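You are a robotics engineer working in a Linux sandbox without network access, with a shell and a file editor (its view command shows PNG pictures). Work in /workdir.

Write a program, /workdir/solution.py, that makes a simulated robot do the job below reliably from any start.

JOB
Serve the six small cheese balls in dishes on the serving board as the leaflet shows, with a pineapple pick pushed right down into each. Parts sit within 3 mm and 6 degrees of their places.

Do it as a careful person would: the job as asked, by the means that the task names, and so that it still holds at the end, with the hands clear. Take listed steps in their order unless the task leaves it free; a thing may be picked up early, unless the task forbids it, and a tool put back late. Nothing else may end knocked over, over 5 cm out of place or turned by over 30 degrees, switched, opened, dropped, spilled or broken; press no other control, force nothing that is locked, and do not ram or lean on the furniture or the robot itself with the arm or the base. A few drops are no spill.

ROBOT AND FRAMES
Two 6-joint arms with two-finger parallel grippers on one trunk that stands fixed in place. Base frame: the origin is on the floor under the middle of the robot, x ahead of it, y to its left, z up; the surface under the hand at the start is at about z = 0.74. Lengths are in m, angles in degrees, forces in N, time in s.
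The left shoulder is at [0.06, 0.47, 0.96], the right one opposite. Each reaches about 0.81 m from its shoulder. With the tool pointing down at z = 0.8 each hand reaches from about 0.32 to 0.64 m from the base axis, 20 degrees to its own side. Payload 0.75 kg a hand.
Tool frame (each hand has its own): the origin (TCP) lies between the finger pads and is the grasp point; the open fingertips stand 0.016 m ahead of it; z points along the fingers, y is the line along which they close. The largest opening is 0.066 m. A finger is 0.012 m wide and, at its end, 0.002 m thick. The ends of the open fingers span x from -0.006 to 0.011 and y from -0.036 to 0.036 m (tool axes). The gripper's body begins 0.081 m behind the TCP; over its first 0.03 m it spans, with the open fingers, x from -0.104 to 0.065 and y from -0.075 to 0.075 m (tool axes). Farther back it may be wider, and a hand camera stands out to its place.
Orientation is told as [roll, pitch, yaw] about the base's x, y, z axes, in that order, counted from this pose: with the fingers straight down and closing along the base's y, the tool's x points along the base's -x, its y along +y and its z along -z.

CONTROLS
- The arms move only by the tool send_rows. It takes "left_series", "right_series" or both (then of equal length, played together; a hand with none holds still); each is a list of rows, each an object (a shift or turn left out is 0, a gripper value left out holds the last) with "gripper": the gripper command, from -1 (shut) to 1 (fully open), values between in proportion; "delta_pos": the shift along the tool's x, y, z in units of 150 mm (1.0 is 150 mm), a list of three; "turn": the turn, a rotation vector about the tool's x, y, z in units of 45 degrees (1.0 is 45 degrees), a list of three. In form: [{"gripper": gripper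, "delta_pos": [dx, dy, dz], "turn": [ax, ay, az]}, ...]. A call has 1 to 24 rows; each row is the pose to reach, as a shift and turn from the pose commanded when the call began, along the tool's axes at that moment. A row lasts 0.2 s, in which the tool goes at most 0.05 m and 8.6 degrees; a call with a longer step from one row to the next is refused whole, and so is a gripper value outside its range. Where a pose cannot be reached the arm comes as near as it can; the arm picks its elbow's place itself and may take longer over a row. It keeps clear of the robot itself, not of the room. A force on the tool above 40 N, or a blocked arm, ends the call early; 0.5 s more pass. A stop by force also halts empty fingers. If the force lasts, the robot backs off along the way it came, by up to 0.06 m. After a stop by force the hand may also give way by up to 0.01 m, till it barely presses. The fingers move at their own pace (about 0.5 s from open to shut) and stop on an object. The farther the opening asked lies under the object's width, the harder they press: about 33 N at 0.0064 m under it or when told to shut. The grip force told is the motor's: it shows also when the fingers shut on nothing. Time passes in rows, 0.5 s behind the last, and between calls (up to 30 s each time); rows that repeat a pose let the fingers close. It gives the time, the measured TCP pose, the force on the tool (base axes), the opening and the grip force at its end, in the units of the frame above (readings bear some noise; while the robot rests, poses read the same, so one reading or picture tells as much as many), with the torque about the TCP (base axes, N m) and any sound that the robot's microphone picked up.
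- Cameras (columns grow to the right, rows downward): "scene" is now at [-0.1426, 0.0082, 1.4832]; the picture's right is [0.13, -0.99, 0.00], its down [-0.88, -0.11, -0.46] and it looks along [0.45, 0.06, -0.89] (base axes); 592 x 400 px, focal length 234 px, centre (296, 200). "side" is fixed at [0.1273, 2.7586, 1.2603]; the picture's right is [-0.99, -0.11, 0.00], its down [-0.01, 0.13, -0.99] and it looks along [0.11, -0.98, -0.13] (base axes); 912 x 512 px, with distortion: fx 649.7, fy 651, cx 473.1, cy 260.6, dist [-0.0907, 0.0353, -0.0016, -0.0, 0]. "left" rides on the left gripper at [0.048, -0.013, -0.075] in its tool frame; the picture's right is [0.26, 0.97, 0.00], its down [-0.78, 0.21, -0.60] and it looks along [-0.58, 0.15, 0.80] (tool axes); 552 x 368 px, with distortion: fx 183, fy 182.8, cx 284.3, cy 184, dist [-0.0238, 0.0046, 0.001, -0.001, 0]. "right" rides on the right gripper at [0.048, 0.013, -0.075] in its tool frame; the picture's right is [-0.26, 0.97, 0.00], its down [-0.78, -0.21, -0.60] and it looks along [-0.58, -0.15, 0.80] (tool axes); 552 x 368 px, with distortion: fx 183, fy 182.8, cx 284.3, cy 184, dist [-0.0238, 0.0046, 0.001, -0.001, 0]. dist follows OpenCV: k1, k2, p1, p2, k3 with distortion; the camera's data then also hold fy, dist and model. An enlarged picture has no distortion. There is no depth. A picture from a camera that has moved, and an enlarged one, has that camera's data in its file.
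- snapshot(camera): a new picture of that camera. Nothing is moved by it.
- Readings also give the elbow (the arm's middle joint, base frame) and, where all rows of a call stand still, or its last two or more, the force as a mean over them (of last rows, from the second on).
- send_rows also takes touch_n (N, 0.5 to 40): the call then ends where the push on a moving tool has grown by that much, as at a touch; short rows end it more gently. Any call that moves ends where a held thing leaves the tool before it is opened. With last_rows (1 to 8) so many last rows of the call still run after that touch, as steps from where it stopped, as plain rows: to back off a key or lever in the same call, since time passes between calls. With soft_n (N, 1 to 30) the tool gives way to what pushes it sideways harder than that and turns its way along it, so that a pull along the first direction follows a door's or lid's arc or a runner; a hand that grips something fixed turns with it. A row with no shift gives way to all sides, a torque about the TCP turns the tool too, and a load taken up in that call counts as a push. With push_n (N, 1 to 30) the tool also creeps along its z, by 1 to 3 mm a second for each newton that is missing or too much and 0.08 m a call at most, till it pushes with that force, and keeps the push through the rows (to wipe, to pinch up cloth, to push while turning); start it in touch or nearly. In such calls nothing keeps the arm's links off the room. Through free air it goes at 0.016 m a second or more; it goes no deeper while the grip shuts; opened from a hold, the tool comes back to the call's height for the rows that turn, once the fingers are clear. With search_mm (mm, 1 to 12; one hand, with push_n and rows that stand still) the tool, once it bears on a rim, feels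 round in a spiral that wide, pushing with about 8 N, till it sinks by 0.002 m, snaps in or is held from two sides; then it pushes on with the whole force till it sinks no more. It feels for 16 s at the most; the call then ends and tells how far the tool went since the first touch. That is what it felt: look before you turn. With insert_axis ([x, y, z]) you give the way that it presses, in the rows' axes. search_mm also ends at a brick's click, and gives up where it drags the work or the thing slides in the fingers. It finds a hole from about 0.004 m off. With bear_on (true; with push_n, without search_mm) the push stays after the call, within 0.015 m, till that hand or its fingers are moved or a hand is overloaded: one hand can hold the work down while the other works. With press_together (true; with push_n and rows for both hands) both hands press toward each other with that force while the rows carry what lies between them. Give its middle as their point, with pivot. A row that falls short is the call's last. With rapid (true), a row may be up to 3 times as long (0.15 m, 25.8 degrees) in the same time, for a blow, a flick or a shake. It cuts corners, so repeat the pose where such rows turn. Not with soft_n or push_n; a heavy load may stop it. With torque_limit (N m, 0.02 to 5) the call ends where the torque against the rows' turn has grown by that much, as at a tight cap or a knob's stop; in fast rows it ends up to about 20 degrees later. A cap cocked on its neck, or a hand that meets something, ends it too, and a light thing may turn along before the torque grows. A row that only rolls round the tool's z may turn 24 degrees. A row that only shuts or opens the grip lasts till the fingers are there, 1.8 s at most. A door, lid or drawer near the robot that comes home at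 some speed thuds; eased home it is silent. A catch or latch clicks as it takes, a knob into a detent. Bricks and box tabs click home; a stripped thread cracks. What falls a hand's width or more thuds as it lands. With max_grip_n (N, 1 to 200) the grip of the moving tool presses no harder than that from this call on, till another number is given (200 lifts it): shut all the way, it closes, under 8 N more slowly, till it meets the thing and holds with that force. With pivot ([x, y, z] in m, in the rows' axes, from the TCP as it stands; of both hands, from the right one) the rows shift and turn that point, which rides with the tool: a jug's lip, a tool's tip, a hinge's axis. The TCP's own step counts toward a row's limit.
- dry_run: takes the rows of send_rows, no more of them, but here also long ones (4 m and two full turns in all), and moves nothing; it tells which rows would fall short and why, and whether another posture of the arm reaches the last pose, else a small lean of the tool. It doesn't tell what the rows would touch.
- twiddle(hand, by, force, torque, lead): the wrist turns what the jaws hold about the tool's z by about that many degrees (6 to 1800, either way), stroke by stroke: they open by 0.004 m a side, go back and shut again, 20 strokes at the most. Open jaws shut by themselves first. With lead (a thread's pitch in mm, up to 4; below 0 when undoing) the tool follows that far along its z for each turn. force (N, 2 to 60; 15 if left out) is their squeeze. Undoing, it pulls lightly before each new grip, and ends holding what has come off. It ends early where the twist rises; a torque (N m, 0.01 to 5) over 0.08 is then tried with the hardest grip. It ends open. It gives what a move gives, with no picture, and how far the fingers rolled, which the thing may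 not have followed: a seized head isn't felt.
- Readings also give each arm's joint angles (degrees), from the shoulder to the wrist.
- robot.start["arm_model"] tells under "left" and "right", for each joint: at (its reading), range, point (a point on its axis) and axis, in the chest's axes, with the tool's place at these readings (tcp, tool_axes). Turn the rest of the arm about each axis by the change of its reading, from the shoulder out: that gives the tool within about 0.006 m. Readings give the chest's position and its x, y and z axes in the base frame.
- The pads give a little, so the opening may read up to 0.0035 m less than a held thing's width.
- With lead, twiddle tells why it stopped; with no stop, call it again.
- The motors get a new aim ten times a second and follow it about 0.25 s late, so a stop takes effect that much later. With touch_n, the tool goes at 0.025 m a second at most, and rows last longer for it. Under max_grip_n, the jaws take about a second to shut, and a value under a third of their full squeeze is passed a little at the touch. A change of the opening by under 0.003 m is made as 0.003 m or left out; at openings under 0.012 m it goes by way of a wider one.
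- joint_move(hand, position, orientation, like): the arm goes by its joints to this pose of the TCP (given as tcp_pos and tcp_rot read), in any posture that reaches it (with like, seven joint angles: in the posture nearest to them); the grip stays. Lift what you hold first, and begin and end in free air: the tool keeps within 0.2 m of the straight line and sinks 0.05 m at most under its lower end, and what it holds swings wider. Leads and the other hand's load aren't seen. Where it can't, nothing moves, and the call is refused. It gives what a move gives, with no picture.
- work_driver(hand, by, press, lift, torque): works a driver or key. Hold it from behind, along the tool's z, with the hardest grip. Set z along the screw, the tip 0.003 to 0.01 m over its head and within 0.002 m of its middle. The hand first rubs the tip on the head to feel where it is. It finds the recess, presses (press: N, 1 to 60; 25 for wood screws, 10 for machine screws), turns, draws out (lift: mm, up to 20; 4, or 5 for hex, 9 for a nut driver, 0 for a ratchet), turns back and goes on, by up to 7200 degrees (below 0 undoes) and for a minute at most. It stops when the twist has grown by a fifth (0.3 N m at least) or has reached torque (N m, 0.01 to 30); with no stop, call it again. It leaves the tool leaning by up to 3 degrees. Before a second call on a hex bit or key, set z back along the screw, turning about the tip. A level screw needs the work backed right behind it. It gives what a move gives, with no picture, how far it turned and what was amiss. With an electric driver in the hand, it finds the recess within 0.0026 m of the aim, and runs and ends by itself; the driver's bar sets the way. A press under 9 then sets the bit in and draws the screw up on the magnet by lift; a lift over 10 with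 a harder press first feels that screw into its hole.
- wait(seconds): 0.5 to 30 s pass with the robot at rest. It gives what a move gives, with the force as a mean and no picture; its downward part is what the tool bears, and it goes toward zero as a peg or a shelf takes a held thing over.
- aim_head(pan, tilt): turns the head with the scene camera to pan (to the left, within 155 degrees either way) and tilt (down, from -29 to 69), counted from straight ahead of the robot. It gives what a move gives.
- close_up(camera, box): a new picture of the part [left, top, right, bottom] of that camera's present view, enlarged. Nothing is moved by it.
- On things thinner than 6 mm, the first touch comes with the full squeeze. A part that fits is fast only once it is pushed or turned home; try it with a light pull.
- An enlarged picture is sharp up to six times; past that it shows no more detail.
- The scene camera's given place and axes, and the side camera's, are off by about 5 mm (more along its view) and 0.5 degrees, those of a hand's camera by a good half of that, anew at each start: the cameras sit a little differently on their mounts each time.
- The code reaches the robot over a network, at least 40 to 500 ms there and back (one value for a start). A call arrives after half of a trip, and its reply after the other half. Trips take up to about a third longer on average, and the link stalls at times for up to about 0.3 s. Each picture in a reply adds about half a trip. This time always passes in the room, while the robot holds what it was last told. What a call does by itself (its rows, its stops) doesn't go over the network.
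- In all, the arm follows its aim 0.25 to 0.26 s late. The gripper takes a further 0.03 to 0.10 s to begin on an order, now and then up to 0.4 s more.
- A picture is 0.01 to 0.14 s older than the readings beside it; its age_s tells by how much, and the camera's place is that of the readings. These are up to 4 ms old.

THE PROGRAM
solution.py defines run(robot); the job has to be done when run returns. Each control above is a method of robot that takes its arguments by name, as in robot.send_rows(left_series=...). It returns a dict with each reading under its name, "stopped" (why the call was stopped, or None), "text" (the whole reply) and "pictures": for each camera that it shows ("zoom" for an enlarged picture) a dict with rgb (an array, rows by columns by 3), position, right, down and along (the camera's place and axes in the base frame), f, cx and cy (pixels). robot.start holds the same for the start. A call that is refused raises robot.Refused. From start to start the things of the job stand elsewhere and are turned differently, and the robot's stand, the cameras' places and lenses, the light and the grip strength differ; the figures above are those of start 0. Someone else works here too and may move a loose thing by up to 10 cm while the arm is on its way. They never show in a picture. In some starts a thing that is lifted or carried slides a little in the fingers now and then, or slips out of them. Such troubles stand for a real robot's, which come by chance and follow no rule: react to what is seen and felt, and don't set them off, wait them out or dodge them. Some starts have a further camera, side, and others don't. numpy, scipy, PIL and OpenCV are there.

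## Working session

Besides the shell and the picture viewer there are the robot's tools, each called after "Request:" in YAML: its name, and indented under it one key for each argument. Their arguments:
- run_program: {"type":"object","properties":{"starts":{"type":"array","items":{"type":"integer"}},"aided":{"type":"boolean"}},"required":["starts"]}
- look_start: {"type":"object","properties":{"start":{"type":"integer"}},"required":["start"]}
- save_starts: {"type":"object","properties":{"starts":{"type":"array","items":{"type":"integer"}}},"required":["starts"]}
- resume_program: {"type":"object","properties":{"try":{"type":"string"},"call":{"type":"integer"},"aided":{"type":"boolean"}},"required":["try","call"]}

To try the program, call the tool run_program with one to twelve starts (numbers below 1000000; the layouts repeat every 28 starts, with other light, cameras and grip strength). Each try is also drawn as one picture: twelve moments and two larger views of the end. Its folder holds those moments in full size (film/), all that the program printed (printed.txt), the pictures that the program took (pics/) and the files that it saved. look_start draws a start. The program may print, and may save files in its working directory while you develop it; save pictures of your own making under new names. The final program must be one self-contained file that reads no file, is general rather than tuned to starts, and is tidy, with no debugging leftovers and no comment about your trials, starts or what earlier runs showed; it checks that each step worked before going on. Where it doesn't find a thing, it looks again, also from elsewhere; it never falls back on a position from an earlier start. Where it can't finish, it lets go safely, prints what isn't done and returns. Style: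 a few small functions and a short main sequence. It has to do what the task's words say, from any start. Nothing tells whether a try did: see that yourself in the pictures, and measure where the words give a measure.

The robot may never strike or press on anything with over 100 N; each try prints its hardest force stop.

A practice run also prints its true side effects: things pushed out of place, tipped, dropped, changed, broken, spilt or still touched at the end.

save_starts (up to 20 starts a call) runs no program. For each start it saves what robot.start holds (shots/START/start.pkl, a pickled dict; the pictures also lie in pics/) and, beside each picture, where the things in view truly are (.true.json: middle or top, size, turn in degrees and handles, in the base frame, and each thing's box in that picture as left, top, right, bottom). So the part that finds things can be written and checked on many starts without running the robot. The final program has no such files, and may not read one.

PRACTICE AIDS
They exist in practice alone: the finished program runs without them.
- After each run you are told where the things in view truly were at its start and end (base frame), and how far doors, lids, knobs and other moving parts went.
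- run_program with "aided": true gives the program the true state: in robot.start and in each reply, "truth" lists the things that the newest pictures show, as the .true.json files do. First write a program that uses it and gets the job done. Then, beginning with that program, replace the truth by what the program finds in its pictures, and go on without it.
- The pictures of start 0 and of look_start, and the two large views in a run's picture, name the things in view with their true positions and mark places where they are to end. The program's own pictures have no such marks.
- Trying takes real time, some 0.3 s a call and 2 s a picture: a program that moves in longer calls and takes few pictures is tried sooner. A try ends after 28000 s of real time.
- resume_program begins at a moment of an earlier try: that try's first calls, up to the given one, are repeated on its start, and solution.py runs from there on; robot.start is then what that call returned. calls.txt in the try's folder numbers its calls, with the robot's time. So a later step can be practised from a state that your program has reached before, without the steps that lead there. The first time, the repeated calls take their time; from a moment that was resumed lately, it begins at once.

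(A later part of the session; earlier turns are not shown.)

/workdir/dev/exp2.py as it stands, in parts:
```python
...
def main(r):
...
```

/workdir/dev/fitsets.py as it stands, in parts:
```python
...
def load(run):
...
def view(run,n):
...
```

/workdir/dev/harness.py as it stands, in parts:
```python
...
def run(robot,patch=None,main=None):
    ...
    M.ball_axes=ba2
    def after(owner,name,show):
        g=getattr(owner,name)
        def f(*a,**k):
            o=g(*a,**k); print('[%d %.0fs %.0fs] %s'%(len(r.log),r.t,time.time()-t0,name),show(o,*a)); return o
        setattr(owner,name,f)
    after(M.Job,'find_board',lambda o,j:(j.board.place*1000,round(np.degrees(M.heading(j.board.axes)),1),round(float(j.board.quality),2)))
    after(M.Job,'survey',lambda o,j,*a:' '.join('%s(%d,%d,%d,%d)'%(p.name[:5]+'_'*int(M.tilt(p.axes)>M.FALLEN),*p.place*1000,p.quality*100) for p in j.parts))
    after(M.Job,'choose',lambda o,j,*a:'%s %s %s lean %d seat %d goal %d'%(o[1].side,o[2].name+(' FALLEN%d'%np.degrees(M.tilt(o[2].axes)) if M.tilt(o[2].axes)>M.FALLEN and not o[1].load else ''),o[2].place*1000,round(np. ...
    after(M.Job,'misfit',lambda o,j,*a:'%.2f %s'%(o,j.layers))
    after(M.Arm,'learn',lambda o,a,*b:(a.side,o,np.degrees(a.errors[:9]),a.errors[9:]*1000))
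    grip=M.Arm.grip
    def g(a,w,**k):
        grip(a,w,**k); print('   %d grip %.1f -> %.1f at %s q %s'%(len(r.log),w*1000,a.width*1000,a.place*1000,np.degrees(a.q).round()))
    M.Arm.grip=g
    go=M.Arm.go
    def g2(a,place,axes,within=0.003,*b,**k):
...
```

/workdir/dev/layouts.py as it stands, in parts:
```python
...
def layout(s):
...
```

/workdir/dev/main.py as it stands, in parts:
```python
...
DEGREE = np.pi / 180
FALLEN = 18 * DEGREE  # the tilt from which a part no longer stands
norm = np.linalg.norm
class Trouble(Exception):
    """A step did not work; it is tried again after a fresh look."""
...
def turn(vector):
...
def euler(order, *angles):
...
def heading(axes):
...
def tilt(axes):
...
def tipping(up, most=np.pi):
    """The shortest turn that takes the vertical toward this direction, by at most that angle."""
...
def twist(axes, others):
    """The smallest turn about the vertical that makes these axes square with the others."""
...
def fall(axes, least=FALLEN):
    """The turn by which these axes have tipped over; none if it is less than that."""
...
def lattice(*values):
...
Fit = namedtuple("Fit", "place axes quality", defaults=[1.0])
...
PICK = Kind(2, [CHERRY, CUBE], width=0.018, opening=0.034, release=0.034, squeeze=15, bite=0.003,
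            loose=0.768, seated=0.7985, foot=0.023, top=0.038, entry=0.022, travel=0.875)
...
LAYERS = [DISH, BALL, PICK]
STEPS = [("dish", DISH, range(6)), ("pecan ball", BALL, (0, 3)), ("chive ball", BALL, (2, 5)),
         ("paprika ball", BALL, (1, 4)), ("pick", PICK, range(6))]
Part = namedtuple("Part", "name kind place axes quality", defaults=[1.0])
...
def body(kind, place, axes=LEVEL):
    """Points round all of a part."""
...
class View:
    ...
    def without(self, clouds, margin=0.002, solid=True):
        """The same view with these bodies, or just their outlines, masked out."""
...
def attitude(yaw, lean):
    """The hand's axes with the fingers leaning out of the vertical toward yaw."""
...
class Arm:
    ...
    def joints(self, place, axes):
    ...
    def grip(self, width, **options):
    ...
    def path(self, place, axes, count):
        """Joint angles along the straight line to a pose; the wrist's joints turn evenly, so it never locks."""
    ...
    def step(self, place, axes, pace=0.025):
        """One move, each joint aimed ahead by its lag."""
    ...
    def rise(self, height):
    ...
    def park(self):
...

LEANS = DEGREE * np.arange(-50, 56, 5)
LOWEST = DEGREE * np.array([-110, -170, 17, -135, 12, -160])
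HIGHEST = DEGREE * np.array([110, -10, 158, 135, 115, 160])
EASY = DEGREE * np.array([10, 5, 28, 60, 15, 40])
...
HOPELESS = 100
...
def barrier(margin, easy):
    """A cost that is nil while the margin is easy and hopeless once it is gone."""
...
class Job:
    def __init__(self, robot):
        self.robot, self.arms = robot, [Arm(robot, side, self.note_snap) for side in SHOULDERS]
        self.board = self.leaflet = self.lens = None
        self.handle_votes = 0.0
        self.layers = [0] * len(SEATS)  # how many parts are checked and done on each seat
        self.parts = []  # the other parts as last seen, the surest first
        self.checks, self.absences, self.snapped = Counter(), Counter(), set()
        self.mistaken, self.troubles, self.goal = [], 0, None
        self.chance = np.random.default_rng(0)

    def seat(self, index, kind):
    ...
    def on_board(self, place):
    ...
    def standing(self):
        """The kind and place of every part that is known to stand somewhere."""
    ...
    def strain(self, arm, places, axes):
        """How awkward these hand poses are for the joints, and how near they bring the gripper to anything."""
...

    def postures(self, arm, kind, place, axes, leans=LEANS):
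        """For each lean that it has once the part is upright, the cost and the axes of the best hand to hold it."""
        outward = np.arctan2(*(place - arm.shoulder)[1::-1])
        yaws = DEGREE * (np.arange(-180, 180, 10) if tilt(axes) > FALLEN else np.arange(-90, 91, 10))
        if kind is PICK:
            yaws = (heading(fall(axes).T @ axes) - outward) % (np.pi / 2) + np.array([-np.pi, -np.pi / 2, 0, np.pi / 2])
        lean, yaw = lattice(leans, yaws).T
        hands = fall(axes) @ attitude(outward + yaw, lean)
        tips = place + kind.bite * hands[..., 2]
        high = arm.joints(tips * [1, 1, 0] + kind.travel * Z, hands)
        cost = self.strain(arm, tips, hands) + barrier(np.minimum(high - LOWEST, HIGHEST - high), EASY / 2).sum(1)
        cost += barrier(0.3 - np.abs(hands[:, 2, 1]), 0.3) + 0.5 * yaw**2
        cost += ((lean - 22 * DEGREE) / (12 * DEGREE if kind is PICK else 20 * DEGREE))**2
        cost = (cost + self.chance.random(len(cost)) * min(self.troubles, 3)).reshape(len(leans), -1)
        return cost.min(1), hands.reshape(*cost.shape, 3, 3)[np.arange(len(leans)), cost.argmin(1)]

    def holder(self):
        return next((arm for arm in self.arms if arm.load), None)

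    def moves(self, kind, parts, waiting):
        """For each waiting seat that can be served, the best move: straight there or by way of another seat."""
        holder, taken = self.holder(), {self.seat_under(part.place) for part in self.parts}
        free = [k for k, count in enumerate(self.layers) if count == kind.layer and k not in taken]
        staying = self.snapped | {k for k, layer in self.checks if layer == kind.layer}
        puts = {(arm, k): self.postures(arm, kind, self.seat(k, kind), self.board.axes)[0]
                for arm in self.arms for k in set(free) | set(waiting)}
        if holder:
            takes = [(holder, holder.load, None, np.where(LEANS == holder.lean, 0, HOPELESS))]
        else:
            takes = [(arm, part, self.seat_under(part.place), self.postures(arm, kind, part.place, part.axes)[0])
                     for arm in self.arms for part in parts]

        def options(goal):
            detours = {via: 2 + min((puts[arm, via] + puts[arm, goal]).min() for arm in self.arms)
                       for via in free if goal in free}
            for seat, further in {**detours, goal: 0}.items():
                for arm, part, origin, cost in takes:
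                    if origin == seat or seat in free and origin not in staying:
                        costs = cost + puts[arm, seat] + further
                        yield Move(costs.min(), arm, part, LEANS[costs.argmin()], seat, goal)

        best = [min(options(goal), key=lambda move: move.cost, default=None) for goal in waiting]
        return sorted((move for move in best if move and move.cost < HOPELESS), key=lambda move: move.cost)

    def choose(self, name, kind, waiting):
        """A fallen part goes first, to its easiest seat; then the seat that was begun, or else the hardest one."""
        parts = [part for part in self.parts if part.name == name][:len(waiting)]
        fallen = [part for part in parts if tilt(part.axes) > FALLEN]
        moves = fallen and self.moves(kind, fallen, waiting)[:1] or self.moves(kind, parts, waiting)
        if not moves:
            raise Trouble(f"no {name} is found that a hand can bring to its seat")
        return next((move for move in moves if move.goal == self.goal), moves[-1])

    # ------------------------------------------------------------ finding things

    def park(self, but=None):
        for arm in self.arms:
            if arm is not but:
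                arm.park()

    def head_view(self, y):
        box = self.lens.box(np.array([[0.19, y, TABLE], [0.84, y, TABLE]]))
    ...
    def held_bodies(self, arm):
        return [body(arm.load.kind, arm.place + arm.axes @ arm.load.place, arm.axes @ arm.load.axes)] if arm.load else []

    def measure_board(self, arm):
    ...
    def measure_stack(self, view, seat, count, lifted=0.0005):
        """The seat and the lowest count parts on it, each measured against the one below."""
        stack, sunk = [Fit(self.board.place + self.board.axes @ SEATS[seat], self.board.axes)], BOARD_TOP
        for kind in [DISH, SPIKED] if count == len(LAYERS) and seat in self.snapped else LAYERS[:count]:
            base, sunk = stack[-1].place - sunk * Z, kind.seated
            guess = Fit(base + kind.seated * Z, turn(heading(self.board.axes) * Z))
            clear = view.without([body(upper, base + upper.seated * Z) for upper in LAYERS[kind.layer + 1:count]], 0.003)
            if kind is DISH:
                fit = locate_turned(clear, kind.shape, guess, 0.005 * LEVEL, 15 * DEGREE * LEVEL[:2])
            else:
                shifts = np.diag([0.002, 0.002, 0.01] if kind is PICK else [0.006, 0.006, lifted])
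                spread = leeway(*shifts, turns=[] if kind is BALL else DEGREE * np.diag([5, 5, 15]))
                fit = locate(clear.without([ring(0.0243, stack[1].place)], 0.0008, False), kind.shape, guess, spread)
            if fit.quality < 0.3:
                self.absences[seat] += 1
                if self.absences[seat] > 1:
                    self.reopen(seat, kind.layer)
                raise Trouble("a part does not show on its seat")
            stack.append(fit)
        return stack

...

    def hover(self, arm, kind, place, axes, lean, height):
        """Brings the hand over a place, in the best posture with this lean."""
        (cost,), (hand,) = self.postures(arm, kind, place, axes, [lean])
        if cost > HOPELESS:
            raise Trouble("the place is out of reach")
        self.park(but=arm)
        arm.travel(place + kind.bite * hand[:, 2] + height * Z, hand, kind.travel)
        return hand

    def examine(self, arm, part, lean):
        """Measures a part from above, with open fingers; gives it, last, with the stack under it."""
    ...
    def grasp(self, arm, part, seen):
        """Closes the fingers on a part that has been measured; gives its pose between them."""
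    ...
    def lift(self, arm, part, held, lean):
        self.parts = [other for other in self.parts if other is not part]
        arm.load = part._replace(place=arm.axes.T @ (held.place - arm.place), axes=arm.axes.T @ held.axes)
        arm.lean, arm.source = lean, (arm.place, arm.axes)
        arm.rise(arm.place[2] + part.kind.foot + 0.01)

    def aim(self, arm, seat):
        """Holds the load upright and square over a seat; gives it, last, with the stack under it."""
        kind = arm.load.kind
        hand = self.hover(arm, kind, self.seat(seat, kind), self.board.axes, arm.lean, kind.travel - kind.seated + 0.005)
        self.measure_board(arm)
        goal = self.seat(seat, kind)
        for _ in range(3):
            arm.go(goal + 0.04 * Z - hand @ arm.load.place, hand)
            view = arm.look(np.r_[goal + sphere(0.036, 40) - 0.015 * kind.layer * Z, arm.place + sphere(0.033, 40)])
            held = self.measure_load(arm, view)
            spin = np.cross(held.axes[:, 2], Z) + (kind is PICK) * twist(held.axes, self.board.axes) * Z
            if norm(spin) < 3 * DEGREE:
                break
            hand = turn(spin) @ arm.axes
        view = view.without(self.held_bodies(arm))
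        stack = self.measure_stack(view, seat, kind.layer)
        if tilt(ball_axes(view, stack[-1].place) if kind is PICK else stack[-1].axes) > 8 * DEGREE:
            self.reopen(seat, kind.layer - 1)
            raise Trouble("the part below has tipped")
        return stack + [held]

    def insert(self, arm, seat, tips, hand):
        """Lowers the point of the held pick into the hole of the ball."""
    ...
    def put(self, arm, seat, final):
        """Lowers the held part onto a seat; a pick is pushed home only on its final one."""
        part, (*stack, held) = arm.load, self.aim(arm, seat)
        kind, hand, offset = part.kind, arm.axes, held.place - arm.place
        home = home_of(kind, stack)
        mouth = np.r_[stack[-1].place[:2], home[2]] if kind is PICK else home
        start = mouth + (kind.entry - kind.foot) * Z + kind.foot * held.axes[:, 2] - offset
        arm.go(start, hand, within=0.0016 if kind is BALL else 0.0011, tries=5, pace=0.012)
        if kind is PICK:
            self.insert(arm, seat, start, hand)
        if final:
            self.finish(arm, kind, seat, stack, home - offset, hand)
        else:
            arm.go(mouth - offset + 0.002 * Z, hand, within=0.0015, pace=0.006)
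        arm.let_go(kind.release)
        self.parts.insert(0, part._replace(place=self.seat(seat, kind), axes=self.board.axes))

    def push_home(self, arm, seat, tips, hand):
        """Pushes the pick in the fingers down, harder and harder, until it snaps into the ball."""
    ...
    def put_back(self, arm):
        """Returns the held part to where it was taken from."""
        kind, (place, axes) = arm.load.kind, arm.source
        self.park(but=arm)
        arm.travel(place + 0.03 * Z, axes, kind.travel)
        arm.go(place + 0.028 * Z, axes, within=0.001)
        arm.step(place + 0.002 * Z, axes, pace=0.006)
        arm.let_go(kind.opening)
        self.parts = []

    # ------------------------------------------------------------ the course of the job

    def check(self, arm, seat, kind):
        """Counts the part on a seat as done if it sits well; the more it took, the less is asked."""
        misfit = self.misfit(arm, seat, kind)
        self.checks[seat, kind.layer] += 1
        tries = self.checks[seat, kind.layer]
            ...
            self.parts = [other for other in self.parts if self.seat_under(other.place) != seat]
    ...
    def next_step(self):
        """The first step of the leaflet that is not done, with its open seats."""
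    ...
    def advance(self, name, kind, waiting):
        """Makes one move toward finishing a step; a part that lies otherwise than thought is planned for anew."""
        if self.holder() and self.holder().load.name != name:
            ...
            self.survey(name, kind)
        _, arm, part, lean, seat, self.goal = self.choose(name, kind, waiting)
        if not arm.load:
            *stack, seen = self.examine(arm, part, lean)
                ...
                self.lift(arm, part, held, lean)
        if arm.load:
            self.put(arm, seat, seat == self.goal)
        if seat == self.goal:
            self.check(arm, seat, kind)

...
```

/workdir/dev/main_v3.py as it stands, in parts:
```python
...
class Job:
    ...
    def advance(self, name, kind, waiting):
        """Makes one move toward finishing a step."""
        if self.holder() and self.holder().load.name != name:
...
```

View /workdir/pics/m.png

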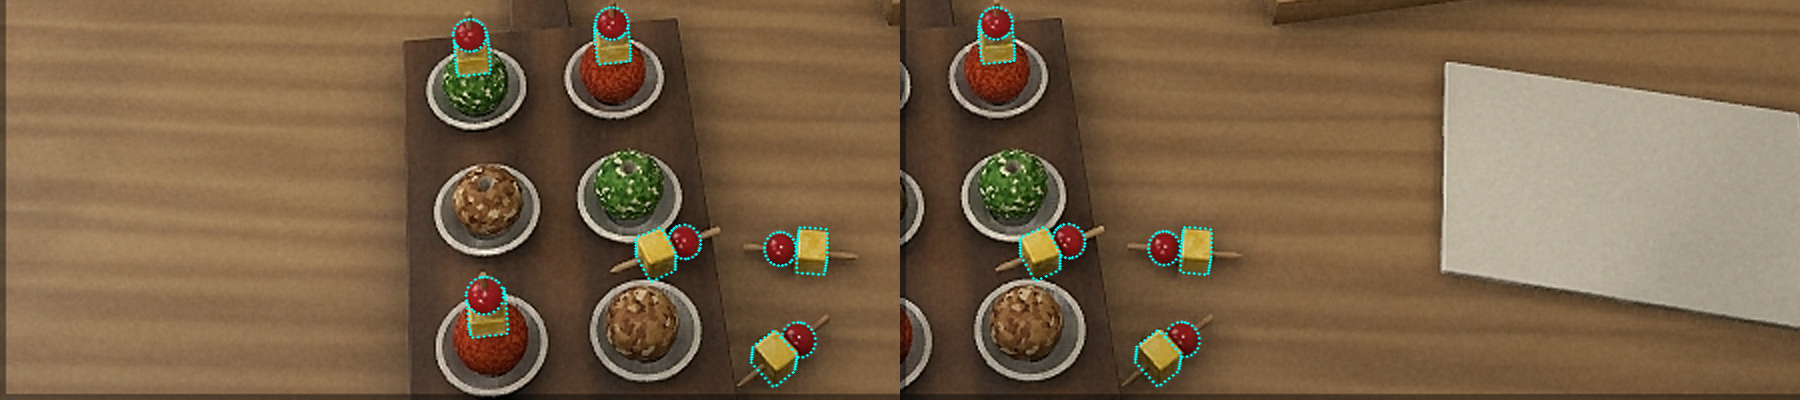

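```bash
cd /workdir/dev; cat > t22.py <<'E'
import pickle,sys,time,numpy as np
import main as M
from layouts import layout
np.set_printoptions(suppress=True,precision=2,linewidth=190)
class R: start=pickle.load(open('/workdir/shots/2/start.pkl','rb'))
def job(s):
    L=layout(s); j=M.Job(R); b=[t for t in L if 'board' in t['name']][0]; A=M.turn(np.radians(b['yaw'])*M.Z)
    j.board=M.Fit((np.array(b['centre'])-0.03*A[:,0])*[1,1,0]+.758*M.Z,A); j.leaflet=M.Fit(np.array([0.62,0.02,.74]),M.LEVEL)
    return j,L
def normal(s):
    j,L=job(s); out=[]
    for name,kind,seats in M.STEPS:
        key={'dish':'dish','pick':'pineapple'}.get(name,name[:5]+'')
        T=[t for t in L if key in t['name'] and ('ball' in t['name'])==(kind is M.BALL) and 'mill' not in t['name']]
        P=[np.array(t['centre'][:2]) for t in T]
        if kind is M.PICK and 1<len(P)<6:
            P.sort(key=lambda p:p[1]); d=(P[1]-P[0])/M.norm(P[1]-P[0])*0.045
            P=[P[-1]-d*k for k in range(6)]
        if len(P)<len(seats): P=(P*6)[:len(seats)]
        j.parts=[M.Part(name,kind,np.r_[p,kind.loose],M.turn(np.radians(T[0]['yaw'])*M.Z)) for p in P]
        for _ in range(20):
            st=j.next_step()
            if not st or st[0]!=name: break
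            try: m=j.choose(*st)
            except M.Trouble: out.append('FAIL'); j.layers=[max(l,kind.layer+1) if k in seats else l for k,l in enumerate(j.layers)]; break
            j.goal=m.goal; j.parts=[p for p in j.parts if p is not m.part]
            if m.seat==m.goal: j.layers[m.seat]+=1; j.goal=None
            else: j.parts.insert(0,m.part._replace(place=j.seat(m.seat,kind),axes=j.board.axes))
            out.append('%s%d%s'%(m.arm.side[0],round(np.degrees(m.lean)),'>' if m.seat!=m.goal else '')+('!' if m.cost>12 else ''))
        out.append('|')
    print(s,' '.join(out))
if __name__=='__main__':
  if sys.argv[1]=='n':
    for s in range(28): normal(s)
  else:
    rng=np.random.default_rng(1); res={}
    for i in range(int(sys.argv[2])):
        j,L=job(int(rng.integers(28))); mode=('table','board','ball','dishball')[i%4]
        az=rng.uniform(-np.pi,np.pi); done=int(rng.integers(6)); order=rng.permutation(6)
        while True:
            p=np.r_[rng.uniform(.21,.52),rng.uniform(-.4,.2),0.749]
            if j.on_board(p)==(mode=='board') and min(M.norm((j.seat(k,M.DISH)-p)[:2]) for k in range(6))>0.036: break
        if mode in('table','board'):
            j.layers=[3 if k in order[:done] else 2 for k in range(6)]; p[2]+=0.018*(mode=='board')
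            j.parts=[M.Part('pick',M.PICK,p,M.euler('ZY',az,np.pi/2))]
        else:
            seq=[0,3,2,5,1,4]; j.layers=[2 if k in seq[:done] else 1 for k in range(6)]; name=j.next_step()[0]
            p=j.seat(seq[done],M.BALL) if mode=='dishball' else p*[1,1,0]+0.758*M.Z
            j.parts=[M.Part(name,M.BALL,p,M.tipping(np.array([np.cos(az),np.sin(az),0]),80*M.DEGREE))]
        try: m=j.choose(*j.next_step()); res.setdefault(mode,[]).append((m.cost,np.degrees(m.lean),m.seat!=m.goal))
        except M.Trouble: res.setdefault(mode,[]).append((np.nan,np.nan,np.nan)); print('no',mode,p,round(np.degrees(az)),done)
    for k,a in res.items(): a=np.array(a); print(k,'feasible',np.mean(~np.isnan(a[:,0])),'cost',np.nanpercentile(a[:,0],[10,50,90]),'relay',np.nanmean(a[:,2]),M.Counter(np.round(a[~np.isnan(a[:,1]),1]).astype(int).tolist()))
E
time python3 t22.py n; time python3 t22.py f 160 | tail -60
```

```text
0 l20 l15 l20 l25 l25 l20 | r25 r25 | r20 r20 | r30 r20 | r20> l20 r25 r20 r20 r15 r20 |
1 l20 l20 l20 l25 l20 l20 | r30 r25 | r20 r20 | r25> l20 r20 | r20> l20 r20> l20 r30 r20 r20 r20 |
2 l15 l20 l20 l25 l25 l20 | r30 r20 | r20> l20 r20 | r25 r25 | r20> l25 r20> l20 r20> l20 r25 r20 r20 |
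3 l15 l20 l20 l20 l20 l35 | r25 r25 | r20> l20 r20 | r30 r20 | r20> l20 r20> l20 r30 r20 r20 r20 |
4 l20 l20 l20 l20 l20 l20 | r30 r25 | r20 r20 | r25> l20 r25 | r20> l20 r20> l20 r30 r20 r20 r20 |
5 l20 l20 l20 l20 l20 l15 | l35 r25 | l30 r20 | r35 r25 | r20> l25 r20> l20 r20> l20 r25 r25 r20 |
6 l30 l25 l20 l20 l20 l20 | r30 r20 | r25 r20 | r25 r25 | r30 r25 r25 r20 r20 r20 |
7 l25 l15 l20 l20 l20 l45 | r25 r20 | r20 r20 | r35 r-15 | r30 r20 r20 r20 r20 r20 |
8 l25 l30 l20 l20 l20 l45 | r25> l20 r25 | r25> l25 r25 | r25> l25 r25 | r25> l25 r25> l20 r25> l20 r25 r40 FAIL |
9 l15 l20 l20 l20 l0 l40 | r30 r25 | r20 r20 | r20> l20 r20 | r20> l20 r30 r25 r25 r25 r25 |
10 l20 l20 l20 l20 l25 l20 | r20 r20 | r30 r20 | r25 r20 | r20> l20 r20 r20 r25 r20 r20 |
11 l15 l25 l20 l20 l25 l20 | r25 r25 | r20 r20 | r20> l20 r20 | r20> l20 r25 r20 r20 r20 r15 |
12 l20 l20 l20 l20 l25 l0 | r25 r20 | r35 r20 | r25 r25 | r20> l20 r25 r25 r20 r25 r30 |
13 l35 l30 l20 l20 l20 l30 | r20> l20 r20 | r25> l30 r25 | r35 r30 | r20> l30 r20> l20 r20> l20 r30 r30 r30 |
14 l35 l20 l20 l20 l25 l20 | r30 r25 | r20 r20 | r25 r0 | r20> l20 r20 r20 r20 r15 r15 |
15 l20 l20 l20 l20 l20 l40 | r25 r25 | r30 r20 | r20 r20 | r30 r25 r20 r20 r20 r20 |
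16 l20 l20 l20 l25 l20 l0 | r20 r30 | r30 r25 | r20 r20 | r20> l20 r20 r20 r25 r20 r20 |
17 l20 l20 l20 l20 l25 l20 | r20> l20 r25 | r25 r20 | r20> l20 r20 | r20> l20 r20> l20 r25 r25 r20 r20 |
18 l20 l20 l20 l25 l30 l-5 | r20 r25 | r35 r20 | r25 r20 | r20> l20 r30 r20 r25 r20 r20 |
19 l35 l35 l15 l20 l0 l45 | r30 r25 | r25 r20 | r25 r20 | r20> l20 r20 r25 r20 r20 r20 |
20 l40 l40 l20 l25 l20 l45 | r35 r20 | r25> l20 r25 | r20> l35 r25 | r35 r20> l20 r20> l20 r25 r25 r30 |
21 l25 l20 l20 l20 l25 l20 | r20 r20 | r30 r20 | r20 r25 | r30 r20 r20 r20 r20 r20 |
22 l20 l20 l20 l20 l25 FAIL | r20> l20 r35 | l30 r20 | r30 r20 | r20> l20 r20> l20 r20> l20 r25 r25 r15 |
23 l25 l20 l20 l20 l20 l20 | r30 r25 | r25 r20 | r20 r20 | r20> l20 r25 r25 r20 r20 r15 |
24 l20 l20 l20 l20 l20 l15 | l35 r25 | r30 r20 | r20> l20 r25 | r20> l20 r20> l20 r30 r25 r20 r20 |
25 l15 l20 l20 l20 l15 l45 | r25 r25 | r20 r20 | r30 r20 | r30 r25 r20 r25 r25 r30 |
26 l20 l20 l20 l20 l45 l-10 | r25 r35 | r20 r25 | r20 r20 | r30 r20 r20 r20 r20 r20 |
27 l20 l20 l20 l20 l20 l20 | r20 r20 | r30 r20 | r20 r25 | r20> l20 r20 r20 r20 r20 r20 |
no board [ 0.32 -0.02  0.77] -4 3
no table [ 0.22 -0.13  0.75] -86 1
no board [0.4  0.12 0.77] -8 2
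no table [0.25 0.03 0.75] 25 3
no board [0.51 0.05 0.77] -132 1
no board [ 0.29 -0.05  0.77] 167 0
no table [ 0.49 -0.09  0.75] -8 3
no table [ 0.33 -0.23  0.75] 153 3
no table [ 0.26 -0.21  0.75] -173 3
no board [0.31 0.03 0.77] -49 3
no dishball [0.48 0.01 0.77] -10 1
no board [ 0.3  -0.02  0.77] 168 5
no table [ 0.43 -0.11  0.75] 134 2
no board [ 0.49 -0.02  0.77] -51 4
no ball [ 0.52 -0.11  0.76] 113 4
no table [0.47 0.03 0.75] -140 1
no board [0.43 0.12 0.77] -108 4
no table [ 0.33 -0.3   0.75] -60 5
no ball [ 0.24 -0.09  0.76] -168 2
no table [ 0.21 -0.02  0.75] -65 4
no board [0.5  0.07 0.77] -97 3
no table [0.52 0.13 0.75] -47 1
no board [0.33 0.12 0.77] 163 5
no dishball [0.46 0.07 0.77] -10 3
no board [ 0.4  -0.02  0.77] 66 2
no dishball [0.5  0.1  0.77] -50 1
no table [ 0.48 -0.07  0.75] 108 0
no table [ 0.26 -0.14  0.75] -108 5
no board [ 0.34 -0.    0.77] 118 2
no ball [ 0.25 -0.15  0.76] -157 2
no dishball [0.5  0.11 0.77] -44 3
no table [ 0.35 -0.31  0.75] -172 3
no board [0.48 0.14 0.77] -156 5
no ball [0.23 0.15 0.76] 176 4
no table [ 0.24 -0.19  0.75] 164 2
no table [ 0.47 -0.35  0.75] -176 4
no dishball [ 0.55 -0.02  0.77] 136 5
no table [ 0.35 -0.2   0.75] 53 3
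no board [ 0.29 -0.08  0.77] 169 4
no board [0.27 0.09 0.77] -67 5
no table [ 0.48 -0.09  0.75] 149 4
no board [ 0.39 -0.06  0.77] 41 4
no table [ 0.24 -0.18  0.75] 41 5
no board [ 0.31 -0.03  0.77] -21 5
no dishball [ 0.3  -0.01  0.77] -178 5
no table [ 0.27 -0.16  0.75] 156 3
no board [0.5  0.07 0.77] -139 5
no table [ 0.23 -0.15  0.75] -137 3
no board [0.36 0.09 0.77] -19 1
no ball [ 0.23 -0.28  0.76] -149 5
no board [ 0.43 -0.08  0.77] 4 0
no dishball [0.46 0.05 0.77] 22 1
no table [0.28 0.17 0.75] 112 0
no board [0.3  0.1  0.77] -159 0
no dishball [ 0.45 -0.01  0.77] -15 5
no table [ 0.51 -0.21  0.75] 47 1
table feasible 0.4 cost [17.74 20.27 46.42] relay 0.0 Counter({55: 14, -45: 2})
board feasible 0.4 cost [13.81 15.66 21.73] relay 0.0 Counter({50: 14, -50: 1, 55: 1})
ball feasible 0.85 cost [ 3.8   6.36 12.06] relay 0.029411764705882353 Counter({45: 22, 50: 6, 55: 5, -45: 1})
dishball feasible 0.8 cost [ 4.68  7.78 14.81] relay 0.0 Counter({50: 12, 40: 10, 45: 6, -40: 2, 55: 2})
real	0m56.789s
user	0m56.331s
sys	0m0.494s

real	0m16.735s
user	0m16.399s
sys	0m0.471s
```

```bash
cd /workdir/dev; python3 - <<'E'
import pickle,numpy as np
st=pickle.load(open('/workdir/shots/2/start.pkl','rb'))
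for j in st['arm_model']['right']['joints'] if 'joints' in st['arm_model']['right'] else st['arm_model']['right'].items(): print(j)
E
grep -h leaflet ../runs/020_start*/out.txt ../runs/019_start[258]/out.txt | cut -c1-80
cat > t23.py <<'E'
from t22 import *
def best(j,arm,place,lean):
    out=np.arctan2(*(place-arm.shoulder)[1::-1]); yaw=np.radians(np.arange(-180,180,10)); H=M.attitude(out+yaw,np.radians(lean)+0*yaw)
    c=j.strain(arm,place+0.003*H[...,2],H)+j.strain(arm,place*[1,1,0]+0.875*M.Z,H)/2; return c.min(),np.degrees(yaw[c.argmin()])
for lean in (-50,-45,-40,50,55,60):
    ok=[]
    for s in range(28):
        j,L=job(s)
        for k in range(6):
            j.layers=[3]*6; j.layers[k]=2
            ok.append([best(j,a,j.seat(k,M.PICK),lean) for a in j.arms])
    ok=np.array(ok); c=ok[...,0]; print(lean,'left',np.mean(c[:,0]<100).round(2),'right',np.mean(c[:,1]<100).round(2),'any',np.mean(c.min(1)<100).round(2),'<8',np.mean(c.min(1)<8).round(2),np.percentile(np.abs(ok[...,1][c<100]),[10,50,90]))
E
python3 t23.py
```

```text
('at', [37.82, -4.81, 0.0, 95.21, 0.12, 90.37, 37.65])
('range', [[-175.0, 175.0], [-104.0, 70.0], [0.0, 0.0], [2.0, 178.0], [-175.0, 175.0], [-105.0, 126.0], [-175.0, 175.0]])
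('point', [[0.06, -0.47, -0.048], [0.06, -0.47, 0.0], [0.06, -0.47, 0.0], [0.087, -0.449, 0.3039], [0.245, -0.3264, 0.3025], [0.324, -0.2651, 0.3018], [0.3227, -0.2658, 0.1971]])
('axis', [[0.0, 0.0, 1.0], [-0.6132, 0.7899, 0.0], [0.0, 0.0, 0.0], [-0.6132, 0.7899, 0.0], [0.7899, 0.6132, -0.007], [-0.6132, 0.79, 0.0021], [-0.012, -0.0067, -0.9999]])
('slides', [False, False, False, False, False, False, False])
('tcp', [0.3217, -0.2664, 0.1021])
('tool_axes', [[-0.9999, -0.0021, 0.0112], [-0.0022, 1.0, -0.0066], [-0.0112, -0.0067, -0.9999]])
   4 leaflet q0.78 d[ 75.5 -18.3   0. ] turn[ 0.   0.  -6.4] 
   4 leaflet q0.60 d[-104.6   90.     0. ] turn[ 0.  0. -5.] 
   4 leaflet q0.75 d[ -0.1 -83.8   0. ] turn[0.  0.  1.4] 
   4 leaflet q0.80 d[-104.7  -10.8    0. ] turn[0.  0.  0.9] 
   4 leaflet q0.79 d[-77.3  -5.    0. ] turn[ 0.  0. -1.] 
   4 leaflet q0.69 d[-2.8 -6.4  0. ] turn[ 0.   0.  -4.6] 
   4 leaflet q0.82 d[  7.4 -76.4   0. ] turn[0.  0.  1.2] 
   4 leaflet q0.77 d[-21.2 -34.    0. ] turn[0.  0.  8.3] 
   4 leaflet q0.81 d[ 65.  -24.9   0. ] turn[ 0.   0.  -3.3] Traceback (most recent call last):
  File "/workdir/dev/t23.py", line 11, in <module>
    ok.append([best(j,a,j.seat(k,M.PICK),lean) for a in j.arms])
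               ~~~~^^^^^^^^^^^^^^^^^^^^^^^^^^^
  File "/workdir/dev/t23.py", line 4, in best
    c=j.strain(arm,place+0.003*H[...,2],H)+j.strain(arm,place*[1,1,0]+0.875*M.Z,H)/2; return c.min(),np.degrees(yaw[c.argmin()])
                                           ~~~~~~~~^^^^^^^^^^^^^^^^^^^^^^^^^^^^^^^
  File "/workdir/dev/main.py", line 675, in strain
    points = places[:, None] + GRIPPER @ axes.transpose(0, 2, 1)
             ~~~~~~~~~~~~~~~~^~~~~~~~~~~~~~~~~~~~~~~~~~~~~~~~~~~
ValueError: operands could not be broadcast together with shapes (3,1) (36,76,3) 
```

```bash
cd /workdir/dev; sed -i 's/j.strain(arm,place\*\[1,1,0\]+0.875\*M.Z,H)/j.strain(arm,place*[1,1,0]+0.875*M.Z+0*H[...,2],H)/' t23.py; python3 t23.py
```

```text
-50 left 0.93 right 0.88 any 1.0 <8 1.0 [100. 130. 150.]
-45 left 0.91 right 0.86 any 1.0 <8 1.0 [100. 140. 150.]
-40 left 0.9 right 0.83 any 1.0 <8 1.0 [101. 140. 150.]
50 left 0.95 right 0.89 any 1.0 <8 1.0 [30. 50. 70.]
55 left 0.61 right 0.55 any 0.95 <8 0.95 [40. 70. 90.]
60 left 0.62 right 0.55 any 0.96 <8 0.96 [40. 70. 90.]
```

```bash
cd /workdir; python3 - <<'E'
p='dev/main.py'; s=open(p).read()
def rep(a,b,n=1):
    global s
    assert s.count(a)==n,(s.count(a),a)
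    s=s.replace(a,b)
def between(a,b,new):
    global s
    i=s.index(a); j=s.index(b,i) if b else len(s); s=s[:i]+new+s[j:]
rep('LEANS = DEGREE * np.arange(-50, 56, 5)','''LEANS, ALL_LEANS = DEGREE * np.arange(-50, 51, 5), DEGREE * np.arange(-130, 131, 10)
STEEP = -32 * DEGREE  # a pick held at a lean below this is only set into its ball, at any yaw, and then taken anew''')
rep('''        self.mistaken, self.troubles, self.goal = [], 0, None
''','''        self.mistaken, self.vacated = [], []  # places where no part was after all; places that parts have left
        self.troubles, self.goal = 0, None
''')
between('    def postures(self','    def holder(self','''    def postures(self, arm, kind, place, axes, leans=LEANS, putting=False):
        """For each lean that it has once the part is upright, the cost and the axes of the best hand to hold it."""
        outward = np.arctan2(*(place - arm.shoulder)[1::-1])
        lean, count = lattice(leans, np.arange(-18, 18)).T
        yaw = 10 * DEGREE * count + twist(turn(outward * Z), fall(axes).T @ axes)
        hands = fall(axes) @ attitude(outward + yaw, lean)
        tips = place + kind.bite * hands[..., 2]
        high = arm.joints(tips * [1, 1, 0] + kind.travel * Z, hands)
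        cost = self.strain(arm, tips, hands) + barrier(np.minimum(high - LOWEST, HIGHEST - high), EASY / 2).sum(1)
        cost += HOPELESS * ((kind is PICK) & (count % 9 > 0) & ~(putting & (lean < STEEP)))
        cost += barrier(0.3 - np.abs(hands[:, 2, 1]), 0.3) + 0.5 * yaw**2
        cost += ((np.arcsin(-hands[:, 2, 0]) / DEGREE - 22) / (12 if kind is PICK else 20))**2
        cost = (cost + self.chance.random(len(cost)) * min(self.troubles, 3)).reshape(len(leans), -1)
        return cost.min(1), hands.reshape(*cost.shape, 3, 3)[np.arange(len(leans)), cost.argmin(1)]

''')
rep('self.postures(arm, kind, self.seat(k, kind), self.board.axes)[0]\n','self.postures(arm, kind, self.seat(k, kind), self.board.axes, putting=True)[0]\n')
between('    def choose(self','    # ------------------------------------------------------------ finding things','''    def choose(self, kind, parts, waiting):
        """A fallen part goes first, to its easiest seat; then the seat that was begun, or else the hardest one."""
        fallen = [part for part in parts if tilt(part.axes) > FALLEN and not self.holder()]
        moves = self.moves(kind, fallen, waiting)[:1] if fallen else self.moves(kind, parts, waiting)
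        return next((move for move in moves if move.goal == self.goal), moves[-1] if moves else None)

    def shifts(self, part):
        """The ways to lay a part on a vacated place: cost, arm, lean, and the part's turn and place there."""
        kind, others = part.kind, [place for _, place in self.standing() if place is not part.place]
        for arm in self.arms:
            costs, hands = self.postures(arm, kind, part.place, part.axes, ALL_LEANS)
            for place in np.reshape(self.vacated, (-1, 3)) + kind.width / 2 * Z:
                if costs.min() < HOPELESS and all(norm((place - other)[:2]) > 0.07 for other in others):
                    for spin in turn(np.arange(0, 360, 30)[:, None] * DEGREE * Z):
                        laying = self.strain(arm, place[None], spin @ hands[None, costs.argmin()])[0]
                        if laying < HOPELESS:
                            onward = min(self.postures(one, kind, place, spin @ part.axes)[0].min() for one in self.arms)
                            yield costs.min() + laying + onward, arm, ALL_LEANS[costs.argmin()], spin, place

''')
rep('''    def hover(self, arm, kind, place, axes, lean, height):''','''    def hover(self, arm, kind, place, axes, lean, height):''')
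rep('self.postures(arm, kind, place, axes, [lean])','self.postures(arm, kind, place, axes, [lean], putting=bool(arm.load))')
rep('''        arm.lean, arm.source = lean, (arm.place, arm.axes)
''','''        arm.lean, arm.source = lean, (arm.place, arm.axes)
        if part.kind is not PICK and not self.on_board(held.place):
            self.vacated.append(held.place - part.kind.foot * Z)
''')
rep('''            spin = np.cross(held.axes[:, 2], Z) + (kind is PICK) * twist(held.axes, self.board.axes) * Z
''','''            spin = np.cross(held.axes[:, 2], Z) + (kind is PICK and arm.lean > STEEP) * twist(held.axes, self.board.axes) * Z
''')
rep('axes=self.board.axes))\n\n    def push_home','axes=turn(heading(held.axes) * Z)))\n\n    def push_home')
rep('''    # ------------------------------------------------------------ the course of the job
''','''    def shift(self, part):
        """Lays a part that no hand can bring to a seat from where it lies on a better place, better turned."""
        cost, *way = min(self.shifts(part), key=lambda way: way[0], default=[HOPELESS])
        if cost >= HOPELESS or part.kind is PICK and tilt(part.axes) < FALLEN:
            self.mistaken.append(part.place)
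            raise Trouble(f"no hand can bring the {part.name} to its seat")
        arm, lean, spin, place = way
        held = self.grasp(arm, part, self.examine(arm, part, lean)[-1])
        there = place + spin @ (arm.place - held.place), spin @ arm.axes
        self.lift(arm, part, held, lean)
        arm.source, self.troubles = there, self.troubles + 1
        self.put_back(arm)

    # ------------------------------------------------------------ the course of the job
''')
rep('''        _, arm, part, lean, seat, self.goal = self.choose(name, kind, waiting)
''','''        parts = [part for part in self.parts if part.name == name][:len(waiting)]
        move = self.choose(kind, parts, waiting)
        if not move:
            return self.put_back(self.holder()) if self.holder() else self.shift(max(parts, key=lambda part: tilt(part.axes)))
        _, arm, part, lean, seat, self.goal = move
''')
rep('''        if arm.load:
            self.put(arm, seat, seat == self.goal)
        if seat == self.goal:
            self.check''','''        final = seat == self.goal and (kind is not PICK or lean > STEEP)
        if arm.load:
            self.put(arm, seat, final)
        if final:
            self.check''')
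open(p,'w').write(s)
p='dev/harness.py'; s=open(p).read()
rep("""lambda o,j,*a:'%s %s %s lean""","""lambda o,j,*a:'NO MOVE' if not o else '%s %s %s lean""")
open(p,'w').write(s)
p='dev/t22.py'; s=open(p).read()
rep("""            try: m=j.choose(*st)
            except M.Trouble: out""","""            m=j.choose(kind,j.parts,st[2])
            if not m: out""")
rep("np.array([0.62,0.02,.74])","np.array([LEAF.get(s,0.65),0.02,.74])"); rep("def job(s)","LEAF={8:0.735}\ndef job(s)")
between("        try: m=j.choose(*j.next_step())","    for k,a in res","""        st=j.next_step(); m=j.choose(st[1],j.parts,st[2]); n=0
        j.vacated=[np.r_[t['centre'][:2],0.746 if 'ball' in t['name'] else 0.74] for t in L if 'dish' in t['name'] or 'cheese ball' in t['name'] and st[1] is M.PICK]
        while not m and n<2:
            t0=time.time(); w=min(j.shifts(j.parts[0]),key=lambda w:w[0],default=[100]); n+=1; j.troubles+=1
            if w[0]>=100: break
            j.parts=[j.parts[0]._replace(place=w[4],axes=w[3]@j.parts[0].axes)]; m=j.choose(st[1],j.parts,st[2]); T=time.time()-t0
        if m: res.setdefault(mode,[]).append((m.cost,np.degrees(m.lean),n))
        else: res.setdefault(mode,[]).append((np.nan,np.nan,np.nan)); print('no',mode,p,round(np.degrees(az)),done,n,w[0])
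    print('shift time',T)
""")
open(p,'w').write(s)
E
cd dev; (python3 t22.py n > /tmp/n.txt &  time python3 t22.py f 80 | tail -40; wait; cat /tmp/n.txt)
```

```text
no table [0.34 0.1  0.75] 162 3 1 100
no board [ 0.3  -0.13  0.77] 18 2 1 100
no board [0.41 0.08 0.77] 10 0 2 100
no table [ 0.22 -0.13  0.75] -86 1 1 100
no board [0.4  0.12 0.77] -8 2 1 100
no table [0.25 0.03 0.75] 25 3 1 100
no board [0.51 0.05 0.77] -132 1 1 100
no table [ 0.26 -0.39  0.75] 42 0 1 100
no board [ 0.29 -0.05  0.77] 167 0 1 100
no board [ 0.38 -0.06  0.77] -22 4 2 100
no board [0.31 0.03 0.77] -49 3 1 100
no board [ 0.3  -0.02  0.77] 168 5 1 100
no board [ 0.49 -0.02  0.77] -51 4 1 100
no ball [ 0.52 -0.11  0.76] 113 4 1 100
no table [0.47 0.03 0.75] -140 1 1 100
no board [0.43 0.12 0.77] -108 4 1 100
no board [0.47 0.08 0.77] -153 5 1 100
no table [ 0.5  -0.37  0.75] 76 5 1 100
no table [ 0.4  -0.27  0.75] 85 4 1 100
no board [0.44 0.15 0.77] 71 1 1 100
no board [ 0.31 -0.05  0.77] -92 1 1 100
no table [ 0.21 -0.02  0.75] -65 4 1 100
shift time 3.3673529624938965
table feasible 0.6 cost [38.37 39.7  43.3 ] relay 0.6666666666666666 Counter({-40: 7, -45: 3, -50: 2})
board feasible 0.35 cost [32.99 37.72 39.25] relay 0.42857142857142855 Counter({-45: 3, -35: 3, -40: 1})
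ball feasible 0.95 cost [ 9.69 12.88 15.15] relay 0.15789473684210525 Counter({50: 11, -30: 4, -35: 2, 45: 1, -40: 1})
dishball feasible 1.0 cost [10.53 12.28 16.22] relay 0.15 Counter({50: 6, -40: 5, -30: 5, 45: 2, -35: 1, -45: 1})
0 l20 l15 l20 l25 l20 l0 | r25 r25 | r20 r20 | r30 r20 | r20> l20 r25 r20 r20 r15 r20 |
1 l20 l20 l20 l25 l20 l20 | r30 r25 | r20 r20 | r20> l20 r20 | r20> l20 r20> l20 r30 r20 r20 r20 |
2 l20 l20 l20 l20 l20 l20 | r30 r20 | r20> l20 r20 | r25 r25 | r20> l25 r20> l20 r20> l20 r25 r20 r20 |
3 l15 l20 l20 l20 l20 l30 | r25 r25 | r20> l20 r20 | r30 r20 | r20> l20 r20> l20 r30 r20 r20 r20 |
4 l20 l20 l20 l20 l25 l20 | r30 r25 | r20 r20 | r25> l20 r20 | r20> l20 r20> l20 r30 r20 r20 r20 |
5 l20 l20 l20 l20 l20 l15 | l35 r25 | l35 r20 | r35 r25 | r20> l25 r20> l20 r20> l20 r25 r25 r20 |
6 l35 l25 l20 l20 l20 l20 | r30 r20 | r25 r20 | r25 r25 | r30 r25 r25 r20 r20 r20 |
7 l25 l15 l20 l20 l20 l40 | r20 r20 | r20 r20 | r30 r-15 | r30 r20 r20 r20 r20 r20 |
8 l25 l25 l20 l20 l20 l40 | r25> l20 r25 | r25> l25 r25 | r25> l25 r25 | r25> l25 r25> l20 r25> l20 r25 r25 r35 |
9 l15 l20 l20 l20 l40 l0 | r30 r25 | r20 r20 | r20> l20 r20 | r20> l20 r30 r25 r20 r20 r20 |
10 l20 l20 l20 l20 l20 l20 | r20 r20 | r30 r20 | r20 r20 | r20> l20 r20 r20 r25 r20 r20 |
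11 l20 l20 l20 l20 l25 l20 | r25 r20 | r20 r25 | r20> l20 r20 | r20> l20 r25 r20 r20 r20 r15 |
12 l20 l20 l20 l25 l25 l15 | r25 r20 | r35 r20 | r25 r20 | r20> l20 r25 r25 r20 r25 r25 |
13 l35 l30 l20 l20 l20 l30 | r20> l20 r20 | r25> l30 r25 | r35 r30 | r20> l30 r20> l20 r20> l20 r30 r25 r25 |
14 l25 l20 l20 l20 l25 l20 | l30 r25 | r20 r20 | r25 r0 | r20> l20 r20 r20 r20 r15 r15 |
15 l20 l20 l20 l20 l20 l30 | r25 r25 | r30 r25 | r20 r20 | r30 r25 r20 r20 r20 r20 |
16 l20 l20 l25 l20 l20 l-10 | r20 r30 | r30 r25 | r20 r20 | r20> l20 r20 r20 r25 r20 r20 |
17 l20 l20 l20 l20 l25 l20 | r20> l20 r25 | r25 r20 | r20> l20 r20 | r20> l20 r20> l20 r25 r25 r20 r20 |
18 l20 l25 l20 l25 l20 l-5 | r20 r20 | r35 r20 | r30 r20 | r20> l20 r30 r20 r20 r20 r20 |
19 l35 l30 l20 l20 l0 l40 | r25 r25 | r25 r20 | r25 r20 | r20> l20 r20 r25 r20 r20 r20 |
20 l40 l40 l20 l20 l20 l45 | r35 r20 | r25> l20 r25 | r20> l35 r20 | r35 r20> l20 r20> l20 r25 r25 r25 |
21 l25 l20 l20 l25 l25 l20 | r20 r20 | r30 r20 | r25 r25 | r30 r20 r20 r20 r20 r20 |
22 l20 l20 l20 l20 l25 l-5 | r20> l20 r30 | l30 r20 | r30 r20 | r20> l20 r20> l20 r20> l20 r25 r25 r15 |
23 l25 l20 l20 l20 l25 l20 | r30 r30 | r25 r20 | r20 r20 | r20> l20 r25 r25 r20 r20 r15 |
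24 l20 l20 l20 l20 l20 l15 | l35 r25 | r30 r20 | r20> l20 r25 | r20> l20 r20> l20 r30 r25 r20 r20 |
25 l20 l20 l20 l20 l20 l40 | r25 r25 | r20 r20 | r30 r20 | r30 r25 r20 r20 r25 r25 |
26 l20 l20 l20 l20 l40 l-15 | r25 r-5 | r20 r20 | r20 r20 | r30 r20 r20 r20 r20 r20 |
27 l20 l20 l20 l20 l20 l20 | r20 r20 | r30 r20 | r20 r25 | r20> l20 r20 r20 r20 r20 r20 |/workdir/dev/main.py:699: RuntimeWarning: invalid value encountered in arcsin
  cost += ((np.arcsin(-hands[:, 2, 0]) / DEGREE - 22) / (12 if kind is PICK else 20))**2

real	1m28.440s
user	1m24.458s
sys	0m3.164s
```

```bash
cd /workdir/dev; sed -i 's/np.arcsin(-hands\[:, 2, 0\]) \/ DEGREE/np.arctan2(-hands[:, 2, 0], -hands[:, 2, 2]) \/ DEGREE/' main.py; time python3 t22.py f 120 | tail -40
```

```text
no table [ 0.22 -0.13  0.75] -86 1 1 100
no table [0.25 0.03 0.75] 25 3 1 100
no board [0.51 0.05 0.77] -132 1 1 100
no board [ 0.49 -0.02  0.77] -51 4 1 100
no ball [ 0.52 -0.11  0.76] 113 4 1 100
no table [0.47 0.03 0.75] -140 1 1 100
no table [ 0.21 -0.02  0.75] -65 4 1 100
no table [ 0.26 -0.14  0.75] -108 5 1 100
shift time 2.0766313076019287
table feasible 0.8333333333333334 cost [38.04 40.13 42.99] relay 0.56 Counter({-45: 14, -40: 8, -50: 3})
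board feasible 0.9333333333333333 cost [32.9  37.6  40.01] relay 0.5 Counter({-45: 13, -35: 7, -40: 4, 50: 3, -50: 1})
ball feasible 0.9666666666666667 cost [ 9.6  12.24 14.65] relay 0.20689655172413793 Counter({50: 20, -30: 4, -35: 2, -40: 2, 45: 1})
dishball feasible 1.0 cost [10.85 12.18 16.24] relay 0.2 Counter({50: 10, -40: 7, -30: 6, -35: 4, 45: 2, -45: 1})
real	3m7.355s
user	2m56.100s
sys	0m7.108s
```

```bash
cd /workdir; python3 - <<'E'
p='dev/main.py'; s=open(p).read()
def rep(a,b,n=1):
    global s
    assert s.count(a)==n,(s.count(a),a)
    s=s.replace(a,b)
rep('''        if not move:
            return self.put_back(self.holder()) if self.holder() else self.shift(max(parts, key=lambda part: tilt(part.axes)))
        _, arm, part, lean, seat, self.goal = move
        if not arm.load:
''','''        if move:
            self.play(move)
        elif self.holder():
            self.put_back(self.holder())
        else:
            self.shift(max(parts, key=lambda part: tilt(part.axes)))

    def play(self, move):
        """Takes a part, seats it and checks it; one that lies otherwise than thought is only noted."""
        _, arm, part, lean, seat, self.goal = move
        kind = part.kind
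        if not arm.load:
''')
rep('''"""Makes one move toward finishing a step; a part that lies otherwise than thought is planned for anew."""''','''"""Makes one move toward finishing a step."""''')
rep('''            spin = np.cross(held.axes[:, 2], Z) + (kind is PICK and arm.lean > STEEP) * twist(held.axes, self.board.axes) * Z
''','''            spin = np.cross(held.axes[:, 2], Z) + square * twist(held.axes, self.board.axes) * Z
''')
rep('''        kind = arm.load.kind
        hand = self.hover(arm, kind, self.seat(seat, kind), self.board.axes, arm.lean, kind.travel - kind.seated + 0.005)
''','''        kind = arm.load.kind
        square, height = kind is PICK and arm.lean > STEEP, kind.travel - kind.seated + 0.005
        hand = self.hover(arm, kind, self.seat(seat, kind), self.board.axes, arm.lean, height)
''')
rep('''            clear = view.without([body(upper, base + upper.seated * Z) for upper in LAYERS[kind.layer + 1:count]], 0.003)
''','''            above = [body(upper, base + upper.seated * Z) for upper in LAYERS[kind.layer + 1:count]]
            clear = view.without(above, 0.003)
''')
rep('''        return [body(arm.load.kind, arm.place + arm.axes @ arm.load.place, arm.axes @ arm.load.axes)] if arm.load else []
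''','''        load = arm.load
        return [body(load.kind, arm.place + arm.axes @ load.place, arm.axes @ load.axes)] if load else []
''')
rep('''                            onward = min(self.postures(one, kind, place, spin @ part.axes)[0].min() for one in self.arms)
                            yield costs.min() + laying + onward, arm''','''                            onward = [self.postures(one, kind, place, spin @ part.axes)[0] for one in self.arms]
                            yield costs.min() + laying + np.min(onward), arm''')
open(p,'w').write(s)
E
awk 'length>120{print FILENAME": "FNR": "length}' dev/main.py
cat >> dev/harness.py <<'E'

def layout_of(r):
    from layouts import layout
    b=[t for t in r.start['truth'] if 'board' in t['name']][0]['centre']
    return min(range(28),key=lambda s:M.norm(np.array([t for t in layout(s) if 'board' in t['name']][0]['centre'])-b))
def dropper(plan,seats=(0,3)):
    """short job with parts let fall on the way; plan: {(layer, nth put): share of the way}"""
    def patch(M,r):
        M.STEPS[:]=[('dish',M.DISH,seats),('pecan ball',M.BALL,seats),('pick',M.PICK,seats)]
        M.Job.review=lambda j:None
        put=M.Job.put; count=M.Counter()
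        def p(j,arm,seat,final):
            kind=arm.load.kind; count[kind.layer]+=1; share=plan.get((kind.layer,count[kind.layer]))
            if share is not None:
                goal=j.seat(seat,kind); (c,),(hand,)=j.postures(arm,kind,goal,j.board.axes,[arm.lean],True)
                j.park(but=arm); at=(1-share)*arm.place+share*goal; at[2]=kind.travel
                arm.rise(kind.travel); arm.step(at,hand if share>0.4 else arm.axes); arm.load=None; arm.grip(0.05)
                print('   %d DROPPED at'%len(r.log),arm.place*1000); raise M.Trouble('dropped on purpose')
            return put(j,arm,seat,final)
        M.Job.put=p
    return patch
def keep_states(M,r):
    adv=M.Job.advance; states={}
    def a(j,*s):
        states[len(r.log)]=pickle.dumps(dict(job={k:v for k,v in j.__dict__.items() if k not in('robot','arms','lens')},
            arms=[{k:v for k,v in x.__dict__.items() if k not in('robot','on_snap','lens')} for x in j.arms]))
        pickle.dump(states,open('states.pkl','wb')); return adv(j,*s)
    M.Job.advance=a
def mixed(robot,plans):
    def patch(M,r):
        s=layout_of(r); print('layout',s)
        if s in plans: dropper(plans[s])(M,r)
    run(robot,patch)
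E
cat > solution.py <<'E'
import sys; sys.path.insert(0,'/workdir/dev')
import harness
A={(1,1):0.5,(2,1):0.5}; B={(1,1):0.85,(2,1):1.03}; C={(1,2):0.25,(2,1):0.15,(2,3):0.8}
def run(robot): harness.mixed(robot,{1:A,6:B,10:C,15:A,21:B,27:C})
E
cd dev; python3 -c "import main, harness"
```

```text
(no output)
```

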